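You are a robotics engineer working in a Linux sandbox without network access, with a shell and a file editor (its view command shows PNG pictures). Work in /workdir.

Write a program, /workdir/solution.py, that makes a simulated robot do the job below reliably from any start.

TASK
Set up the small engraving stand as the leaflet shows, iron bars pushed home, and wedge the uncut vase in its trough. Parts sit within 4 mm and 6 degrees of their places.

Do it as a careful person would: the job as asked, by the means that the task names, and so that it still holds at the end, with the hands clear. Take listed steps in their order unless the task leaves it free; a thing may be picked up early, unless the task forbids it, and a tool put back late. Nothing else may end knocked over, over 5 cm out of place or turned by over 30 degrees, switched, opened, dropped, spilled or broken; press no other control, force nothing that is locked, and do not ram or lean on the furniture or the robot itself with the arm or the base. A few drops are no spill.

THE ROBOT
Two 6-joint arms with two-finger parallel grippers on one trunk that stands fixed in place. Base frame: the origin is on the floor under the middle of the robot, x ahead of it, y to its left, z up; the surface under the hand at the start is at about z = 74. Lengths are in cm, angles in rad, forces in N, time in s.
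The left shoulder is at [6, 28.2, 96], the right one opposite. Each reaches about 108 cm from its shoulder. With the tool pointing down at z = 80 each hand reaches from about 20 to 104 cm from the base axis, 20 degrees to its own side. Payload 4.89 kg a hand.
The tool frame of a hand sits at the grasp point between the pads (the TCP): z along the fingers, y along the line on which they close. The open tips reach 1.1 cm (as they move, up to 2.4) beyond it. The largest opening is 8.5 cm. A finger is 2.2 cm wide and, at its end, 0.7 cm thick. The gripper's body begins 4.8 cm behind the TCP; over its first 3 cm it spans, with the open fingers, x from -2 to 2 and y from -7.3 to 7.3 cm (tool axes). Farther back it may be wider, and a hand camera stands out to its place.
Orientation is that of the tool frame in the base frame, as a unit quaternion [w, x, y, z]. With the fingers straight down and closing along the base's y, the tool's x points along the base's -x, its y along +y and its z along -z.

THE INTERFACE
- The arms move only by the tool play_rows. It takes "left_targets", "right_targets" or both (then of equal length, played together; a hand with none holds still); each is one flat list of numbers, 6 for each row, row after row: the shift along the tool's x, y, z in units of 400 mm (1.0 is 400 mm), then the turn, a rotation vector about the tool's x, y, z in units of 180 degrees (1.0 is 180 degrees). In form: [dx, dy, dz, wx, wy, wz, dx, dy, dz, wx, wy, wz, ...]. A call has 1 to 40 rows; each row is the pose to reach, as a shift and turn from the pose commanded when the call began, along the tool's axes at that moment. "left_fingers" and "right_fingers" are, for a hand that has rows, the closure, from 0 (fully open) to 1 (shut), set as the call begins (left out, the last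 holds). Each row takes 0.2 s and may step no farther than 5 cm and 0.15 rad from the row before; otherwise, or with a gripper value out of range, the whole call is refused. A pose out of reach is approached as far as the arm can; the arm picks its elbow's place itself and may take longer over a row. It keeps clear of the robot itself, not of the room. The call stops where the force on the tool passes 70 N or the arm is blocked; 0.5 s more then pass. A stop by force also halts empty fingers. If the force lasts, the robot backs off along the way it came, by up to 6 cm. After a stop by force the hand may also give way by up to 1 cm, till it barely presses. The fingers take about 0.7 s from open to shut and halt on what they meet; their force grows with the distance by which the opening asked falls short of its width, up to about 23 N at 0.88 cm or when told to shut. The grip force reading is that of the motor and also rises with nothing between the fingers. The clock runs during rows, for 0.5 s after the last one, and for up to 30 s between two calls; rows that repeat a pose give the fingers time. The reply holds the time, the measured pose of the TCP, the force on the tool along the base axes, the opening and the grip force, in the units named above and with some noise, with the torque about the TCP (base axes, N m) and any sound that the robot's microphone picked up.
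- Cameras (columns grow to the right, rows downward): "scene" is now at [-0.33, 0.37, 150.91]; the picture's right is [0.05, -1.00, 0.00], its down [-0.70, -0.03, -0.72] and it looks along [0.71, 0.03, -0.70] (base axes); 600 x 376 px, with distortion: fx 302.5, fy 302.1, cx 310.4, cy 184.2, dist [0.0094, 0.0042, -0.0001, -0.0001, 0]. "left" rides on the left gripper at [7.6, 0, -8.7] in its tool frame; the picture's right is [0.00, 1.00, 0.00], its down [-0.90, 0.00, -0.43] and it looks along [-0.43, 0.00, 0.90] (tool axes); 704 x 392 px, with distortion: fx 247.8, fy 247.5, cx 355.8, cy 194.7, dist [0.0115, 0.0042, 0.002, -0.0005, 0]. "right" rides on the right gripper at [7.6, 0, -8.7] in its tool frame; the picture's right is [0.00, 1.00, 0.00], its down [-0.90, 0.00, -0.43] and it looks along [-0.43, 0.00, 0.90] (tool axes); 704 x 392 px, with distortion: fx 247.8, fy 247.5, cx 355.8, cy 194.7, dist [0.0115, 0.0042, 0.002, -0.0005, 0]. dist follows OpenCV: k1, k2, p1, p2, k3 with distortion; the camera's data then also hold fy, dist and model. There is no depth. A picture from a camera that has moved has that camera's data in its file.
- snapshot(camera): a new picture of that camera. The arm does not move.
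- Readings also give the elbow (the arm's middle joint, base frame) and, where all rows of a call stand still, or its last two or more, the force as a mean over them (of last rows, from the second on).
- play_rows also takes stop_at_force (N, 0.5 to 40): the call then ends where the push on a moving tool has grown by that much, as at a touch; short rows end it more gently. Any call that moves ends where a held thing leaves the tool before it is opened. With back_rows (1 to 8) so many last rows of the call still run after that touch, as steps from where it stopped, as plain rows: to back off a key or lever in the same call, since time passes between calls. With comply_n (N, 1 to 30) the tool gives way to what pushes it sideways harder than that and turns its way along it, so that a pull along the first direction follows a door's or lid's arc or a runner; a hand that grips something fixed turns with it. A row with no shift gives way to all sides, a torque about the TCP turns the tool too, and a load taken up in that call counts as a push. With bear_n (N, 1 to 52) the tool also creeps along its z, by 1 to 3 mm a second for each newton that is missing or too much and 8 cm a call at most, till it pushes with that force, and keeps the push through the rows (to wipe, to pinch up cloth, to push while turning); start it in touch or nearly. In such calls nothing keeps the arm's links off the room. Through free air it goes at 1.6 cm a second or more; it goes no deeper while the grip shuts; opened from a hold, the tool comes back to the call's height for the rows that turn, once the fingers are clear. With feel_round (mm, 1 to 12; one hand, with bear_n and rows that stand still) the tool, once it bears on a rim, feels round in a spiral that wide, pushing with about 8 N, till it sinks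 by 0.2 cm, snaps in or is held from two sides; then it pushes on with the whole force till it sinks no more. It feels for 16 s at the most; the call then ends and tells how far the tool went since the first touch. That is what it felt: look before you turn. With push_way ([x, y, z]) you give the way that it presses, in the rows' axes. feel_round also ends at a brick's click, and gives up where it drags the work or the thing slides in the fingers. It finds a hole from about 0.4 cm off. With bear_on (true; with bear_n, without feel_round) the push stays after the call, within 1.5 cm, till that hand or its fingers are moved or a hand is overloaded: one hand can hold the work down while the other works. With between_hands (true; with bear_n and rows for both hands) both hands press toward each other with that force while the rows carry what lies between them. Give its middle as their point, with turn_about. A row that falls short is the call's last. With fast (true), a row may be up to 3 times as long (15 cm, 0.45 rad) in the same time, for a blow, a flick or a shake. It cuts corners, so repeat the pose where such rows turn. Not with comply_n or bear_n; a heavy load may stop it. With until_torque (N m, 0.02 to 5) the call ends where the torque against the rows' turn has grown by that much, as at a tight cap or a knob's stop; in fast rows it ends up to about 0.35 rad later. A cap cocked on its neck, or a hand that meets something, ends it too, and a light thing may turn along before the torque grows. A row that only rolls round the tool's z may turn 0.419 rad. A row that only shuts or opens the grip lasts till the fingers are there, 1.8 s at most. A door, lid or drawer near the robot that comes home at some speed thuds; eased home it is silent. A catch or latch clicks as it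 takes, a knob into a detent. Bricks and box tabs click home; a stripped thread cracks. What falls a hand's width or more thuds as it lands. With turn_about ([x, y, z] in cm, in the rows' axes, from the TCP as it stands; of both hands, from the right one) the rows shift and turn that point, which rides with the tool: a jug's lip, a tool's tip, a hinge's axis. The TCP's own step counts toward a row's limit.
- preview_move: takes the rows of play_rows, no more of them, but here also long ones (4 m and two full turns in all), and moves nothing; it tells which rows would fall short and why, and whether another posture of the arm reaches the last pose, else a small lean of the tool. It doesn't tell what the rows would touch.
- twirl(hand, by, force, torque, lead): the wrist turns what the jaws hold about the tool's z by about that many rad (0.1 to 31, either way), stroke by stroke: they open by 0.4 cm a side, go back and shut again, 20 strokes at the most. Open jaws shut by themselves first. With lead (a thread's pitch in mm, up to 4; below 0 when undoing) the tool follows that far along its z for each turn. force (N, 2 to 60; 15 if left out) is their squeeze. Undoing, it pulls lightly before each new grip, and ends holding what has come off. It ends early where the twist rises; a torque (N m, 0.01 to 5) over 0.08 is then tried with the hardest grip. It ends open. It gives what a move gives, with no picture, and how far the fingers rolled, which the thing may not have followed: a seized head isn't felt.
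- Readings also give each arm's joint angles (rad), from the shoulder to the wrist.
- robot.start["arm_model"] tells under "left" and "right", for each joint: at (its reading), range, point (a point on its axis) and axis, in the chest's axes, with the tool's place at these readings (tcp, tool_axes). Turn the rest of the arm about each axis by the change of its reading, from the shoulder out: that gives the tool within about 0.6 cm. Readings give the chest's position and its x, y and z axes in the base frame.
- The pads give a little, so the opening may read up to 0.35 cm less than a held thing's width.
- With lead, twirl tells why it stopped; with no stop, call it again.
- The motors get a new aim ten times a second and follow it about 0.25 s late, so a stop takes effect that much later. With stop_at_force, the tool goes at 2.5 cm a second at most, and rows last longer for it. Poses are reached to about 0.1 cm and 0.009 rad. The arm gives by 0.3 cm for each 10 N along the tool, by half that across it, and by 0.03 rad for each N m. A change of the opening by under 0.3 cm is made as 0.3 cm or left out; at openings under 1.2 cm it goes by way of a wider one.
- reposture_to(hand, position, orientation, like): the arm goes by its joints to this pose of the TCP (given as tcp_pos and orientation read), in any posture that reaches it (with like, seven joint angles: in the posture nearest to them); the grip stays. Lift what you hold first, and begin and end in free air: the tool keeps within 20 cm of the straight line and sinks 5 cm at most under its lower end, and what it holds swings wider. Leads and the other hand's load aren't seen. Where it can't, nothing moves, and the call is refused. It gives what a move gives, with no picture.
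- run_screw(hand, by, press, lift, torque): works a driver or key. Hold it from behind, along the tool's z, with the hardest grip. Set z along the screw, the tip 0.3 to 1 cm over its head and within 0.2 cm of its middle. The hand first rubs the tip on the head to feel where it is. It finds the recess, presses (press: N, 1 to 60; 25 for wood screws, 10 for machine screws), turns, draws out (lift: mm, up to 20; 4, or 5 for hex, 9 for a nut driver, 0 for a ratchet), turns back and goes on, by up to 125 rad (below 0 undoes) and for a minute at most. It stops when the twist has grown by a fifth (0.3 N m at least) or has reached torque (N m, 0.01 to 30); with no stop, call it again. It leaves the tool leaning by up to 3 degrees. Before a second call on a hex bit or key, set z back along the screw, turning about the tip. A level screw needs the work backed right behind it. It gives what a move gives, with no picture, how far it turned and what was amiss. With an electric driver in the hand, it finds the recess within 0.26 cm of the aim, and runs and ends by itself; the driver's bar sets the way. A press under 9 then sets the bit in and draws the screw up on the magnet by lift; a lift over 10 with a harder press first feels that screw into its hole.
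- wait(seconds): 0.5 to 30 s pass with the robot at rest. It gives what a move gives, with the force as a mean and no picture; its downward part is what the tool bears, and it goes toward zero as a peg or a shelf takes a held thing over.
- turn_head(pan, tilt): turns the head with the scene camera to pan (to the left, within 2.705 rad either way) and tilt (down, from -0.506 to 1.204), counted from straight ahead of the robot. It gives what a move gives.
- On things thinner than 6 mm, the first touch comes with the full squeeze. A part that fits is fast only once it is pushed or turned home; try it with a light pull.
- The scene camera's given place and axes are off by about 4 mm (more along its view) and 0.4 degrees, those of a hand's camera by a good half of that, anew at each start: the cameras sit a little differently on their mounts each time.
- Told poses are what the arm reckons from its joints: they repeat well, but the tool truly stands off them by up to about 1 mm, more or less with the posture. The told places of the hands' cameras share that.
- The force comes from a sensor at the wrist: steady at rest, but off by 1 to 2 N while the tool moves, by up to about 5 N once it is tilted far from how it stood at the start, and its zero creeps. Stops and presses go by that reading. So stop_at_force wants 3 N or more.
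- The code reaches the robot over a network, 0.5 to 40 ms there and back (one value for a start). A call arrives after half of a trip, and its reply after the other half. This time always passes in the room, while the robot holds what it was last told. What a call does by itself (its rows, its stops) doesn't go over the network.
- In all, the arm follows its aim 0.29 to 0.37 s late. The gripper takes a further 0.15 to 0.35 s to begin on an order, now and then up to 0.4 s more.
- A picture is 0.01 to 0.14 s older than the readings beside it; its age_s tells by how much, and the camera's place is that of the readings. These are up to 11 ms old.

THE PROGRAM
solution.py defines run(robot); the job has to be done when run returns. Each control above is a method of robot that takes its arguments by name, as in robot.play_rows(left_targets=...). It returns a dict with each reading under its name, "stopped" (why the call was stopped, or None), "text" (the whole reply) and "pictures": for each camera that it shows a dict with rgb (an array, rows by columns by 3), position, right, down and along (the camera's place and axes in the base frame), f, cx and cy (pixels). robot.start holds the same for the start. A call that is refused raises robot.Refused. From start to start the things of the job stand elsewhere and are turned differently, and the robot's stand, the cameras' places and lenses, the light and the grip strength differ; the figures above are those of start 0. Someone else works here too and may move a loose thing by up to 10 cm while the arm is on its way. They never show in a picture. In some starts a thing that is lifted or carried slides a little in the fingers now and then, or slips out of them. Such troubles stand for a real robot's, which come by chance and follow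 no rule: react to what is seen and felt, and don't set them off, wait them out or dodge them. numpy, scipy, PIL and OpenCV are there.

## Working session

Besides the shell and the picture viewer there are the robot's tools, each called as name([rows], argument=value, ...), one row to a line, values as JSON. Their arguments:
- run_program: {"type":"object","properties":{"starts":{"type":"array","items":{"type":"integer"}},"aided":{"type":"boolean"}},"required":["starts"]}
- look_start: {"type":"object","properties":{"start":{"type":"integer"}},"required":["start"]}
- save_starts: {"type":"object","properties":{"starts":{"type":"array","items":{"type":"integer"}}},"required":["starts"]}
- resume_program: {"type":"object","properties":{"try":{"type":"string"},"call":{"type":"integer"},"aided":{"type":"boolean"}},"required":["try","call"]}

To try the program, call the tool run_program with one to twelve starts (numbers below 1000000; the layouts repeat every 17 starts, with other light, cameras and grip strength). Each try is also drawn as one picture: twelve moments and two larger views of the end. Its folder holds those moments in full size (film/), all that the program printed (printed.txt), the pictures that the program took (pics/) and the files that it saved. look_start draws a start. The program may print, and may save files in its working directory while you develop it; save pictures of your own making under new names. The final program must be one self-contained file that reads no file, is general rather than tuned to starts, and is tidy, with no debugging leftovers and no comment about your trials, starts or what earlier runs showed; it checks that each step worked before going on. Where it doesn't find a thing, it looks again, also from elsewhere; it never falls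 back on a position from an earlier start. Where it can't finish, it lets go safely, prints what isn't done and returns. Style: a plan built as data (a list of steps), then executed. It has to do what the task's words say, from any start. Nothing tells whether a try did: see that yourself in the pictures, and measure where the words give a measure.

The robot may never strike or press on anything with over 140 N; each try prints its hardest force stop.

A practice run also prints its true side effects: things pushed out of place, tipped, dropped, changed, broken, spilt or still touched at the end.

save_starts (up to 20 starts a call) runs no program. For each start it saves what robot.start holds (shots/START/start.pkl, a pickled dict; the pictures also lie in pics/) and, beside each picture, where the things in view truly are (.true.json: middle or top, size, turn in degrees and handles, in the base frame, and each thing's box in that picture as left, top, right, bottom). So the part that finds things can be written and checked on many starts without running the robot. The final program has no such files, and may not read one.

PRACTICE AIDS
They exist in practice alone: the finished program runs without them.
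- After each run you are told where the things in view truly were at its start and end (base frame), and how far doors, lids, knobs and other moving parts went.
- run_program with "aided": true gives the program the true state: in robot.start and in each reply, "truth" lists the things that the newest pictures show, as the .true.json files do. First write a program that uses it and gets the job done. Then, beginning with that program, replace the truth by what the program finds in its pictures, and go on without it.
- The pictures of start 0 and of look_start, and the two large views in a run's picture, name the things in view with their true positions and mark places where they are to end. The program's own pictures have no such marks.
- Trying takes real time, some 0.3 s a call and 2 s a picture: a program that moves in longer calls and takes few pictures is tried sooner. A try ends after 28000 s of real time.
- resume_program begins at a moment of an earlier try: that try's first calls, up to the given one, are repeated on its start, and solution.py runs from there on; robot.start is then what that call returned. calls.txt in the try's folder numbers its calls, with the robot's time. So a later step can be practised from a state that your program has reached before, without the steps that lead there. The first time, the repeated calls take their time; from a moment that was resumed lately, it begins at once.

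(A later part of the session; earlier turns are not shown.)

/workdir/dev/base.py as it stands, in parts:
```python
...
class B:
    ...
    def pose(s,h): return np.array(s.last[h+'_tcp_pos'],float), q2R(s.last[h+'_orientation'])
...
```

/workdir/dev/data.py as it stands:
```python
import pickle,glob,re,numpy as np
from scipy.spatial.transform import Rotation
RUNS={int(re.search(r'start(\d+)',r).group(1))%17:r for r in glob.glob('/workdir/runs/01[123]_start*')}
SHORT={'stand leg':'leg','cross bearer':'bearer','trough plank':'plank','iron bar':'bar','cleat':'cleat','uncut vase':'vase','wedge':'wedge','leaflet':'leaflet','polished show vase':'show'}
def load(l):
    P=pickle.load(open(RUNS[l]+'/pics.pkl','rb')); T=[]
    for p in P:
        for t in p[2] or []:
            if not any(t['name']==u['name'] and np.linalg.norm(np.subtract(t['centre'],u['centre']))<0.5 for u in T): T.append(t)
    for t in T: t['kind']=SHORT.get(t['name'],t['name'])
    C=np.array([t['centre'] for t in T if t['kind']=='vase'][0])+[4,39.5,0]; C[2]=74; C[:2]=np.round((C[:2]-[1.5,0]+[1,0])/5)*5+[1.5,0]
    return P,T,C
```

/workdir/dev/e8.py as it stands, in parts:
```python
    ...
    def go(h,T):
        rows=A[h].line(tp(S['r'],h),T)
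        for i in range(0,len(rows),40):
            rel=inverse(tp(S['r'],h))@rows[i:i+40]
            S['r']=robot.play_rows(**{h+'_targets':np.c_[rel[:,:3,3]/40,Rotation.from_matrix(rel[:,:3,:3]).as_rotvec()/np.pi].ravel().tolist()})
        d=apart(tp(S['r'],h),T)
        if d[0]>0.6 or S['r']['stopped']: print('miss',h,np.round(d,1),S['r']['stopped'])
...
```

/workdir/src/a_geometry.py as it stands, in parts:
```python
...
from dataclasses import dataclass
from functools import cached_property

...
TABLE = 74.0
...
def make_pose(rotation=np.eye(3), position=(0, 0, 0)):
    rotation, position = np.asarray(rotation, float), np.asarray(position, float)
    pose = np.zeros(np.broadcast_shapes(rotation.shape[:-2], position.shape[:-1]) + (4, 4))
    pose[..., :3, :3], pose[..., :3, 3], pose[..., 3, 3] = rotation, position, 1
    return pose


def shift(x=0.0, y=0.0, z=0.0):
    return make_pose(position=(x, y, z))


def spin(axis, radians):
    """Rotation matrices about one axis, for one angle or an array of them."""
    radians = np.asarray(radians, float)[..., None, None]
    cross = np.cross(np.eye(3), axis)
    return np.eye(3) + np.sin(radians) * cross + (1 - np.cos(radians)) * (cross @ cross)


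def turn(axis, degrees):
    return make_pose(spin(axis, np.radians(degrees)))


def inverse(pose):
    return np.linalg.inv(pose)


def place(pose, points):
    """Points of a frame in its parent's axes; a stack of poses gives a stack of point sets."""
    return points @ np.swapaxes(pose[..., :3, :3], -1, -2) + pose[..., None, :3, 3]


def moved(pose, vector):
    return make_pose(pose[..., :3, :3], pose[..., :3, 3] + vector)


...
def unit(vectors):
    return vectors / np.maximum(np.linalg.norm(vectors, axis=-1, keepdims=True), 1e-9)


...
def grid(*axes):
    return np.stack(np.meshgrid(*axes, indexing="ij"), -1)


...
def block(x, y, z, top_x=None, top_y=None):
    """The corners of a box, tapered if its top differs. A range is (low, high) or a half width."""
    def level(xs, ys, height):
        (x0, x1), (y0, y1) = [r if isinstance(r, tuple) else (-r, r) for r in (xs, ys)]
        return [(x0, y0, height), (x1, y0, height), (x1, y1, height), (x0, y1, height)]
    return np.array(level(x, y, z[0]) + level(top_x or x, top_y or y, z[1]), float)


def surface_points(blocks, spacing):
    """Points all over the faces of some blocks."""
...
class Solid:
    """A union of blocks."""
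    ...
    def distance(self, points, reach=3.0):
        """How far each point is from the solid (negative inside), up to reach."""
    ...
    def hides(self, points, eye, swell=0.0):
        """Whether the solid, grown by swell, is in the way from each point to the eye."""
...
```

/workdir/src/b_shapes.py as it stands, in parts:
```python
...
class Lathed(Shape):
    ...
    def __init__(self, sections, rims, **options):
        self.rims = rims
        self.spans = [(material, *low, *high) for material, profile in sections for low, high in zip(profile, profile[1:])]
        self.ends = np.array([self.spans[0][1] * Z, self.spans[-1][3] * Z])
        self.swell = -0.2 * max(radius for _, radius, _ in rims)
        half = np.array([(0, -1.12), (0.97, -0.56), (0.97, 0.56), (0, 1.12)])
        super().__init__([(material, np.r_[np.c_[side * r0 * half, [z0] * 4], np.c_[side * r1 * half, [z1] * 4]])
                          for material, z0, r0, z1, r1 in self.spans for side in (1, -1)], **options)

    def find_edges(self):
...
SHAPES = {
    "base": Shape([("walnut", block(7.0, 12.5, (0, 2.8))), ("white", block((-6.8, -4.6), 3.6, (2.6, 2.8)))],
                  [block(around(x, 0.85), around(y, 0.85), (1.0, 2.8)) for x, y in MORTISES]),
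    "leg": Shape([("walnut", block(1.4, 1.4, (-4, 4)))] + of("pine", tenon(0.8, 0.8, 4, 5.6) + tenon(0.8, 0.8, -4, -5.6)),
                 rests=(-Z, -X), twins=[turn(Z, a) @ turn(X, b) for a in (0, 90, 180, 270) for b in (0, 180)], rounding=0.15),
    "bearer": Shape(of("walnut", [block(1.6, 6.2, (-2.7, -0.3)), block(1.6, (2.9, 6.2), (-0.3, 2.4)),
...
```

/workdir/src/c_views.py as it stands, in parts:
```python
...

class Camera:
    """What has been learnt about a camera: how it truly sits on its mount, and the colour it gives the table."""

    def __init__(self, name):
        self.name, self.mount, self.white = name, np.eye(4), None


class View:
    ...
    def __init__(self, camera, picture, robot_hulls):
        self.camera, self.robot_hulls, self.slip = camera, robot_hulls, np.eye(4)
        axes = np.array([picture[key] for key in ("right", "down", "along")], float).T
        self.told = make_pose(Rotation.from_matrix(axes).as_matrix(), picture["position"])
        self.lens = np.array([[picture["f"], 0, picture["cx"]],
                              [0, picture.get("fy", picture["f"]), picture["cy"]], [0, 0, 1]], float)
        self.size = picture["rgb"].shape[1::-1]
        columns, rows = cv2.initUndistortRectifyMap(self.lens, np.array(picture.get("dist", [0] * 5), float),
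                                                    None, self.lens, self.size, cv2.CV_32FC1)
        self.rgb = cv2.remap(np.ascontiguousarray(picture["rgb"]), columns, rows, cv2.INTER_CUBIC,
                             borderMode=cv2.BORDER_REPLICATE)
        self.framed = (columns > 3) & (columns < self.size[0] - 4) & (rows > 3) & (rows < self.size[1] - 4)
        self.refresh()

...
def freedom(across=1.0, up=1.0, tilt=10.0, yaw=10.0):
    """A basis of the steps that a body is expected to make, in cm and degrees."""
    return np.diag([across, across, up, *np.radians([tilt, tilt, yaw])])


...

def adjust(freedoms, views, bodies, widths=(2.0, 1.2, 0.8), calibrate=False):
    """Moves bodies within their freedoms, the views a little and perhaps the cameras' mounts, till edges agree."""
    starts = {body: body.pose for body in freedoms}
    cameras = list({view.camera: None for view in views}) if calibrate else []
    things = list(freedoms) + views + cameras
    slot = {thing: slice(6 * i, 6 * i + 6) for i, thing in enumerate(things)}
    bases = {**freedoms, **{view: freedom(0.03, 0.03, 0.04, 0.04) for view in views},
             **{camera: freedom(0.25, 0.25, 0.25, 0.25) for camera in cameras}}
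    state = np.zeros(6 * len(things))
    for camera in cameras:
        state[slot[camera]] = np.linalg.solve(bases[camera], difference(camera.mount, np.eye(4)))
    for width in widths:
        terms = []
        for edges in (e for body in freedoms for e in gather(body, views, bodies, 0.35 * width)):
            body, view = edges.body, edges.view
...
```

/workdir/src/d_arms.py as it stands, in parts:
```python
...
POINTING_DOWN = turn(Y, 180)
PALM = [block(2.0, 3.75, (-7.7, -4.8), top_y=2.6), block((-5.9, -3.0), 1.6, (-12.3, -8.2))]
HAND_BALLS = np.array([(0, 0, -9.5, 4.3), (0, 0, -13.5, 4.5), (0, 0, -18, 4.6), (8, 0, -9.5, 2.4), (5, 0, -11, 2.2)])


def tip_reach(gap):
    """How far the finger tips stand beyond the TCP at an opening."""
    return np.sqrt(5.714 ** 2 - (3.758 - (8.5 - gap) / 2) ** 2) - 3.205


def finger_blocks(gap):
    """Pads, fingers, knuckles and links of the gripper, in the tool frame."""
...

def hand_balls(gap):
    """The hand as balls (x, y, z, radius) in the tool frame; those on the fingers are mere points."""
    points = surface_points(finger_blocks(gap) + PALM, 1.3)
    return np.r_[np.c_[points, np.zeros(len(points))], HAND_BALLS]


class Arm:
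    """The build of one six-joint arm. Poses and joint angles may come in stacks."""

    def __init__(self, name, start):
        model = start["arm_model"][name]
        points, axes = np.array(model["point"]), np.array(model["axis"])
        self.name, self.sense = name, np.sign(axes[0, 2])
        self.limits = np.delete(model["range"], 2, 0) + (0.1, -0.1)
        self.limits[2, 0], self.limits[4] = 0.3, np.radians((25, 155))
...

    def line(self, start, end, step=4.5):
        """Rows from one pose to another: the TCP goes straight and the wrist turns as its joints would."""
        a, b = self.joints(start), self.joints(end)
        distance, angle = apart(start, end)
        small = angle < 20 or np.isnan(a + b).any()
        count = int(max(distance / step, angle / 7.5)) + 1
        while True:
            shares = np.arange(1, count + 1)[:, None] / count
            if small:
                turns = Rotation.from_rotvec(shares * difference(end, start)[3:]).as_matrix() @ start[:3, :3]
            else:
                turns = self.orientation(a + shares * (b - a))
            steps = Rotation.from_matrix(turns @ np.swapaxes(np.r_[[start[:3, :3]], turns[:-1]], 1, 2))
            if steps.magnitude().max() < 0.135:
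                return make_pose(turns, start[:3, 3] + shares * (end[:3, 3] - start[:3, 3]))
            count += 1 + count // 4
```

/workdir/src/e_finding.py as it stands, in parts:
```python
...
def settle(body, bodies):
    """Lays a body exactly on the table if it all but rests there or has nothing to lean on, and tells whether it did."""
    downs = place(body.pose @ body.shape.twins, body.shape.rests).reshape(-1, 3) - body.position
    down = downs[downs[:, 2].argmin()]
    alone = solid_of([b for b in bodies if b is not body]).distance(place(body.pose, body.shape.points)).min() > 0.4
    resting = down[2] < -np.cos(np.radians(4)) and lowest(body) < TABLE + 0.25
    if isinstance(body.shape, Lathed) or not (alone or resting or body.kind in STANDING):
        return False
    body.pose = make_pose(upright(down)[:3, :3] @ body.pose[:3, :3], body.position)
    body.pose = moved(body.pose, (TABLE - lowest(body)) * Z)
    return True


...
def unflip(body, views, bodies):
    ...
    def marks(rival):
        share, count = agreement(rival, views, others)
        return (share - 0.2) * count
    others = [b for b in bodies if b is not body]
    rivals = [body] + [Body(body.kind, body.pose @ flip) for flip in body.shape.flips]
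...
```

```bash
cd /workdir && python - <<'EOF'
p='/workdir/src/e_finding.py'; s=open(p).read()
s=s.replace('''        return (share - 0.2) * count
''','''        return (share - 0.2 - 0.002 * rival.pose[2, :3] @ rival.shape.rests[0]) * count
''')
s=s.replace('''    downs = place(body.pose @ body.shape.twins''','''    if isinstance(body.shape, Lathed):
        down = -body.pose[2, :2]
        body.pose = body.pose @ make_pose(spin(Z, np.arctan2(down[0], -down[1])))
        return False
    downs = place(body.pose @ body.shape.twins''')
s=s.replace("    if isinstance(body.shape, Lathed) or not (alone","    if not (alone")
open(p,'w').write(s)
p='/workdir/src/b_shapes.py'; s=open(p).read()
s=s.replace("for side in (1, -1)], **options)","for side in (1, -1)],\n                         twins=turn(Z, np.arange(0, 360, 15)), **options)")
open(p,'w').write(s)
p='/workdir/src/a_geometry.py'; s=open(p).read()
s=s.replace("from functools import cached_property","from functools import cache, cached_property")
open(p,'w').write(s)

p='/workdir/src/d_arms.py'; s=open(p).read()
a=s.index('def hand_balls'); b=s.index('class Arm')
s=s[:a]+'''@cache
def gripper_points(gap):
    blocks = finger_blocks(gap)
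    return np.r_[surface_points(blocks[:2] + blocks[4:6], 1.0), surface_points(blocks[2:4] + blocks[6:] + PALM, 2.0)]


def place_balls(poses, balls):
    centres = place(poses, balls[:, :3])
    return np.concatenate([centres, np.broadcast_to(balls[:, 3:], centres.shape[:-1] + (1,))], -1)


def ball_gap(first, second):
    """The least distance between two sets of balls."""
    first, second = first[..., :, None, :], second[..., None, :, :]
    return (np.linalg.norm(first[..., :3] - second[..., :3], axis=-1) - first[..., 3] - second[..., 3]).min((-1, -2))


'''+s[b:]
s=s.replace('''(5, 0, -11, 2.2)])
''','''(5, 0, -11, 2.2)])
FINGER_BALLS = np.array([(0, side * y, z, radius) for side in (1, -1) for y, z, radius in ((3.5, -5, 3.6), (2.5, 0, 3))])
''')
s=s.replace("def line(self, start, end, step=4.5)","def line(self, start, end, step)")
s+='''

class Hand(Arm):
    """An arm with its gripper, its camera and its latest readings. The grip is the tool's pose in its load's frame."""

    def __init__(self, name, start):
        super().__init__(name, start)
        self.camera, self.load, self.grip, self.width = Camera(name), None, None, None
        self.read(start)
        self.camera_place = inverse(self.pose) @ camera_pose(start["pictures"][name])
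        self.rest = shift(34, 42 if name == "left" else -38, 114) @ POINTING_DOWN

    def read(self, reply):
        w, x, y, z = reply[f"{self.name}_orientation"]
        self.pose = make_pose(Rotation.from_quat([x, y, z, w]).as_matrix(), reply[f"{self.name}_tcp_pos"])
        self.gap, self.angles = reply[f"{self.name}_finger_gap"], np.delete(reply[f"{self.name}_joint angles"], 2)
        self.force = np.array(reply[f"{self.name}_ft_force"])  #D
        if self.load:
            self.load.pose = self.pose @ inverse(self.grip)

    def gripper(self):
        """The blocks of the gripper as it stands."""
        return place(self.pose, np.array(finger_blocks(self.gap) + PALM))

    def bulk(self):
        """The balls of the arm and the wrist as they stand."""
        return np.r_[self.balls(self.angles), place_balls(self.pose, HAND_BALLS)]
'''
open(p,'w').write(s)
p='/workdir/src/c_views.py'; s=open(p).read()
s=s.replace('''        axes = np.array([picture[key] for key in ("right", "down", "along")], float).T
        self.told = make_pose(Rotation.from_matrix(axes).as_matrix(), picture["position"])
''','''        self.told = camera_pose(picture)
''')
s=s.replace('''class Camera:''','''def camera_pose(picture):
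    axes = np.array([picture[key] for key in ("right", "down", "along")], float).T
    return make_pose(Rotation.from_matrix(axes).as_matrix(), picture["position"])


class Camera:''')
s=s.replace("def adjust(freedoms, views, bodies, widths=(2.0, 1.2, 0.8), calibrate=False):","def adjust(freedoms, views, bodies, widths=(2.0, 1.2, 0.8), calibrate=False, slack=0.03):")
s=s.replace("freedom(0.03, 0.03, 0.04, 0.04) for view in views","freedom(slack, slack, 1.3 * slack, 1.3 * slack) for view in views")
open(p,'w').write(s)
EOF
cat > src/f_planning.py <<'EOF'


# ---------------------------------------------------------------- planning

# The table, the wall, the partition and the show vases, as they stand about the fixed base board.
FURNITURE = np.array([block((-22, 50), (-65, 160), (-10, -0.25)), block((-150, 60), (-90, -68), (-40, 150)),
                      block((47, 70), 160, (-40, 150)), block((32, 48), (47, 110), (0, 42))])
LEAFLET_FOLD = block((-9.6, 9.7), 21, (0, 26.5), top_x=(-0.2, 0.5))
CLUTTER = block((30, 130), 100, (TABLE, TABLE + 12))
BACK_OFF = 7.0

# For each kind of part: the axis that the fingers close along, the width there, the middles of the grips, and a penalty.
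GRIPS = {
    "leg": [(axis, 2.8, [(0, 0, 2.4), (0, 0, 1.0), (0, 0, -0.5)], 0) for axis in (X, Y)],
    "bearer": [(X, 3.2, [(0, 0, -1.3)], 0), (X, 3.2, [(0, 4.5, 0.5), (0, -4.5, 0.5)], 2),
               (Z, 5.4, [(0, 4.7, 0), (0, -4.7, 0)], 2)],
    "plank": [(Y, 5.6, [(0, 0, 0.7)], 0), (Y, 5.6, [(2.5, 0, 0.7), (-2.5, 0, 0.7)], 1.5), (Z, 4.2, [(0, 0, 0)], 1)],
    "bar": [(spin(Z, roll) @ X, 1.0, [(0, 0, -2.3)], abs(roll)) for roll in (0, 0.35, -0.35)] + [(X, 1.0, [(0, 0, -5.8)], 2)],
    "cleat": [(X, 2.4, [(0, 0, 1.0), (0, 0, 2.1)], 0), (Y, 4.8, [(0, 0, 1.0), (0, 0, 2.1)], 0.3)],
    "wedge": [(Y, 2.8, [(-0.2, 0, 0.8), (-0.1, 0, 2.2), (0, 0, 3.3)], 0),
              (unit(X - Z / 14), 2.7, [(-0.15, 0, 2.2), (-0.05, 0, 3.6)], 3)],
    "vase": [(spin(Z, roll) @ X, 5.6, [(0, 0, 1.0)], abs(roll)) for roll in (0, 0.35, -0.35)],
}


@cache
def grips_of(kind):
    """The tool's poses in a part's frame that grip it, with their widths and with costs for a poor hold."""
    shape, tools, widths, costs = SHAPES[kind], [], [], []
    for axis, width, middles, penalty in GRIPS[kind]:
        side = unit(np.cross(axis, Z if abs(axis[2]) < 0.5 else X))
        frames = np.concatenate([make_pose(np.c_[side, sign * axis, np.cross(side, sign * axis)]) @ turn(Y, np.arange(0, 360, 15))
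                                 for sign in (1, -1)])
        poses = np.concatenate([moved(frames, middle) @ shift(z=depth - tip_reach(width))
                                for middle in middles for depth in (0.45, 1.0, 1.8)])
        pads = grid(np.linspace(-0.9, 0.9, 4), [-width / 2, width / 2], tip_reach(width) - np.arange(0.1, 3.7, 0.25))
        touching = shape.solid.distance(place(poses, pads.swapaxes(0, 1).reshape(-1, 3))) < 0.1
        area = touching.reshape(len(poses), 2, -1).sum(2).min(1) * 0.55 * 0.25
        points = gripper_points(width + 1)
        free = np.minimum(shape.solid.distance(place(poses, points)).min(1) - 0.35,
                          (shape.solid.distance(place(poses, HAND_BALLS[:, :3]), 6) - HAND_BALLS[:, 3]).min(1) - 0.8)
        good = (free > 0) & (area > 0.9)
        tools, widths = tools + [poses[good]], widths + [np.full(good.sum(), width)]
        costs.append(penalty + 5 / area[good])
    return tuple(map(np.concatenate, (tools, widths, costs)))


def tightness(clearance):
    return np.where(clearance > 0.25, 0.6 / (np.abs(clearance) + 0.1), np.inf)


class Space:
    """What a hand has to keep clear of: some blocks, and the other arm as balls."""

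    def __init__(self, hand, blocks, other_arm):
        self.hand, self.solid, self.other_arm = hand, Solid(blocks), other_arm

    def cluttered(self):
        """This space without the layer above the table in which a loose thing may stand."""
        return Space(self.hand, np.r_[self.solid.corners, [CLUTTER]], self.other_arm)

    def clearance(self, tools, gaps, load=None):
        """How far the arm, the hand and the points of its load stay from it all, in each of some tool poses."""
        joints, result = self.hand.joints(tools), np.full(len(tools), -9.0)
        gaps = np.broadcast_to(np.round(gaps, 1), len(tools))
        for gap in np.unique(gaps):
            rows = np.flatnonzero((gaps == gap) & ~np.isnan(joints[:, 0]))
            links, wrist = self.hand.balls(joints[rows]), place_balls(tools[rows], HAND_BALLS)
            balls, fingers = np.concatenate([links[:, 3:], wrist], 1), place_balls(tools[rows], FINGER_BALLS)
            points = gripper_points(gap) if load is None else np.r_[gripper_points(gap), load]
            result[rows] = np.min([(self.solid.distance(balls[..., :3], 11) - balls[..., 3]).min(1) - 0.5,
                                   self.solid.distance(place(tools[rows], points)).min(1),
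                                   ball_gap(np.concatenate([balls, fingers], 1), self.other_arm) - 2,
                                   ball_gap(np.concatenate([wrist[:, 3:], fingers], 1), links[:, :13])], 0)
        return result

    def awkwardness(self, tools):
        """A cost for tool poses that lean, or that bring joints near their limits."""
        joints = self.hand.joints(tools)
        margins = np.minimum(joints - self.hand.limits[:, 0], self.hand.limits[:, 1] - joints)
        lean = np.arccos(np.clip(-tools[:, 2, 2], -1, 1))
        across = np.maximum(-np.sign(self.hand.shoulder[1]) * tools[:, 1, 3], 0)
        cost = 2 * np.exp(-margins / 0.15).sum(1) + 1.5 * lean ** 2 + 0.02 * across
        return np.where(np.isnan(cost) | (lean > 1.65), np.inf, cost)

    def sweep(self, tools, stages, allowed):
        """The least clearance over stages, each a function from tool poses and their indices to poses and openings."""
        result = np.where(allowed, 3.0, -9.0)
        for stage in stages:
            rows = np.flatnonzero(result > 0.25)
            result[rows] = np.minimum(result[rows], self.clearance(*stage(tools[rows], rows)))
        return result

    def taking(self, tools, widths):
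        """The cost of gripping something in each of some tool poses, and the opening to come with."""
        cost, choices = self.awkwardness(tools), []
        closed = self.sweep(tools, [lambda poses, rows: (poses, widths[rows])], cost < np.inf)
        for spare in (1.0, 0.5):
            gaps = np.minimum(widths + 2 * spare, 8.5)
            stages = [lambda poses, rows, back=back: (poses @ shift(z=-back), gaps[rows]) for back in (0, 2, 4.5, BACK_OFF)]
            choices.append(tightness(np.minimum(closed, self.sweep(tools, stages, closed > 0.25))) + 0.5 / spare)
        return cost + np.min(choices, 0), np.minimum(widths + np.where(np.argmin(choices, 0), 1, 2), 8.5)

    def putting(self, tools, widths, lead):
        """The cost of bringing something along the offsets in lead to each of some tool poses, and of letting go."""
        cost = self.awkwardness(tools)
        stages = [lambda poses, rows, back=back: (poses @ shift(z=-back), widths[rows] + 1) for back in (0, 3, BACK_OFF)]
        stages += [lambda poses, rows, offset=offset: (moved(poses, offset), widths[rows]) for offset in lead]
        return cost + tightness(self.sweep(tools, stages, cost < np.inf) - 0.15)

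    def ways_up(self, pose, gap, load):
        """Rows that rise from a pose without nearing anything, each to a height from which the hand may travel."""
        inward, ways, free = unit((self.hand.shoulder - pose[:3, 3]) * (1, 1, 0)), [], self.cluttered()
        for penalty, direction in ((0, Z), (6, Z + 0.6 * inward), (8, Z - pose[:3, 2]), (12, inward)):
            rows = moved(pose, np.arange(0, 42, 2.0)[:, None] * unit(direction))
            clearance = self.clearance(rows, gap, load)
            safe = np.minimum.accumulate(clearance[1:]) > min(0.6, clearance[0] - 0.15)
            tops = np.flatnonzero(np.r_[True, safe] & (free.clearance(rows, gap, load) > 2))
            ways += [(2 * top + penalty, rows[:top + 1]) for top in tops[::2]]
        return ways

    def route(self, start, end, gap, load=None, step=4.0):
        """Rows up from one pose, across and down to another, as low as is safe; None if there are none."""
        free, ups, downs = self.cluttered(), self.ways_up(start, gap, load), self.ways_up(end, gap, load)
        pairs = sorted(itertools.product(ups, downs), key=lambda pair: pair[0][0] + pair[1][0])
        pairs = [pairs[i] for i in np.unique(np.geomspace(1, len(pairs), 40).astype(int)) - 1] if pairs else []
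        middle = moved(self.hand.rest, (14, -0.4 * self.hand.rest[1, 3], 0))
        for vias in ([], [middle]):
            for (_, up), (_, down) in pairs:
                corners = [up[-1], *vias, down[-1]]
                across = np.concatenate([self.hand.line(a, b, step) for a, b in zip(corners, corners[1:])])
                if free.clearance(across, gap, load).min() > 1.9:
                    return np.concatenate([up[1:], up[-1:], across, down[-1:], down[::-1]])
        return None

    def first_clear(self, tools, costs):
        """Those of some tool poses that stand well clear of everything, cheapest first."""
        order, free = np.argsort(costs)[:np.isfinite(costs).sum()], self.cluttered()
        for i in range(0, len(order), 150):
            rows = order[i:i + 150]
            for row in rows[free.clearance(tools[rows], self.hand.gap) > 2.5]:
                yield costs[row], tools[row]

    def vantages(self, points, screens, worth):
        """Tool poses from which the hand's camera sees some points past screens; worth rates the directions."""
        middle = points.mean(0)
        reach = max(21, 8 + 1.4 * np.linalg.norm(points - middle, axis=1).max())
        frames = (turn(Z, np.arange(0, 360, 20))[:, None] @ turn(Y, [115, 130, 145, 165])).reshape(-1, 4, 4)
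        frames = np.concatenate([moved(frames, middle) @ shift(z=-distance) for distance in (reach, reach + 7)])
        seen = np.array([~screens.hides(points + 0.3 * unit(eye - points), eye) for eye in frames[:, :3, 3]])
        merit = worth(frames[:, :3, 2]) * reach / np.linalg.norm(frames[:, :3, 3] - middle, axis=1)
        aims = (turn(Z, np.arange(0, 360, 45))[:, None] @ turn(Y, [0, 25, -25]) @ turn(X, -15)).reshape(-1, 4, 4)
        cameras = frames[:, None] @ aims
        local = place(inverse(cameras), points)
        framed = (np.abs(local[..., 0]) < 1.15 * local[..., 2]) & (np.abs(local[..., 1] / local[..., 2] + 0.28) < 0.42)
        merit = ((framed & seen[:, None]).mean(2) * merit[:, None]).ravel()
        tools = cameras.reshape(-1, 4, 4) @ inverse(self.hand.camera_place)
        return self.first_clear(tools, np.where(merit > 0.1, 0.3 * self.awkwardness(tools) - 6 * merit, np.inf))


@dataclass
class Move:
    """A way to take a part, seen as one of its twins, to a goal."""
    cost: float
    hand: Hand
    part: Body
    twin: np.ndarray
    grip: np.ndarray
    width: float
    opening: float
    goal: np.ndarray


def goal_costs(space, kind, goal, lead):
    """The cost of each grip on a kind of part for putting it at a goal."""
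    grips, widths, costs = grips_of(kind)
    return costs + space.putting(goal @ grips, widths, lead)


def best_move(space, part, goal, costs, limit=250):
    """The cheapest move of a part to a goal, given what each grip costs there."""
    grips, widths, _ = grips_of(part.kind)
    twin, grip = np.meshgrid(range(len(part.shape.twins)), np.flatnonzero(costs < np.inf))
    tools = part.pose @ part.shape.twins[twin.ravel()] @ grips[grip.ravel()]
    guess = costs[grip.ravel()] + space.awkwardness(tools)
    order, best = np.argsort(guess)[:np.isfinite(guess).sum()], Move(np.inf, *[None] * 7)
    for i in range(0, len(order), limit):
        rows = order[i:i + limit]
        if guess[rows[0]] + 0.7 < best.cost:
            taking, openings = space.taking(tools[rows], widths[grip.flat[rows]])
            total = taking + costs[grip.flat[rows]]
            j = total.argmin()
            if total[j] < best.cost:
                chosen = grip.flat[rows[j]]
                best = Move(total[j], space.hand, part, part.shape.twins[twin.flat[rows[j]]], grips[chosen],
                            widths[chosen], openings[j], goal)
    return best
EOF
cat > /tmp/r.py <<'EOF'
exec(open('/workdir/dev/lib.py').read())
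for k in GRIPS:
    t=time.time(); g,w,c=grips_of(k); print(k,len(g),np.unique(w,return_counts=True),np.percentile(c,[0,50,100]),'%.1f'%(time.time()-t),len(SHAPES[k].points),SHAPES[k].radius)
print(len(gripper_points(3.0)))
EOF
python /tmp/r.py; python -c "
import sys;sys.path.insert(0,'/workdir/dev')
from data import *
print(load(15)[2]);print([t['centre'] for t in load(15)[1] if t['kind']=='vase'])"
```

```text
leg 728 (array([2.8]), array([728])) [0.61 0.74 1.14] 0.1 108 5.65375981095766
bearer 464 (array([3.2, 5.4]), array([256, 208])) [0.73 2.69 3.14] 0.0 224 6.949100661236676
plank 212 (array([4.2, 5.6]), array([ 44, 168])) [0.61 2.11 2.64] 0.0 320 15.987807854737309
bar 192 (array([1.]), array([192])) [2.8  3.99 5.03] 0.1 108 8.767903113059587
cleat 560 (array([2.4, 4.8]), array([278, 282])) [0.61 0.95 1.6 ] 0.0 90 4.253234063627347
wedge 594 (array([2.7, 2.8]), array([224, 370])) [0.61 1.1  7.55] 0.0 74 4.824935232725927
vase 44 (array([5.6]), array([44])) [1.45 2.02 4.55] 0.1 705 12.354666324915456
348
[61.5  5.  74. ]
[[57.5, -34.5, 77.9]]
```

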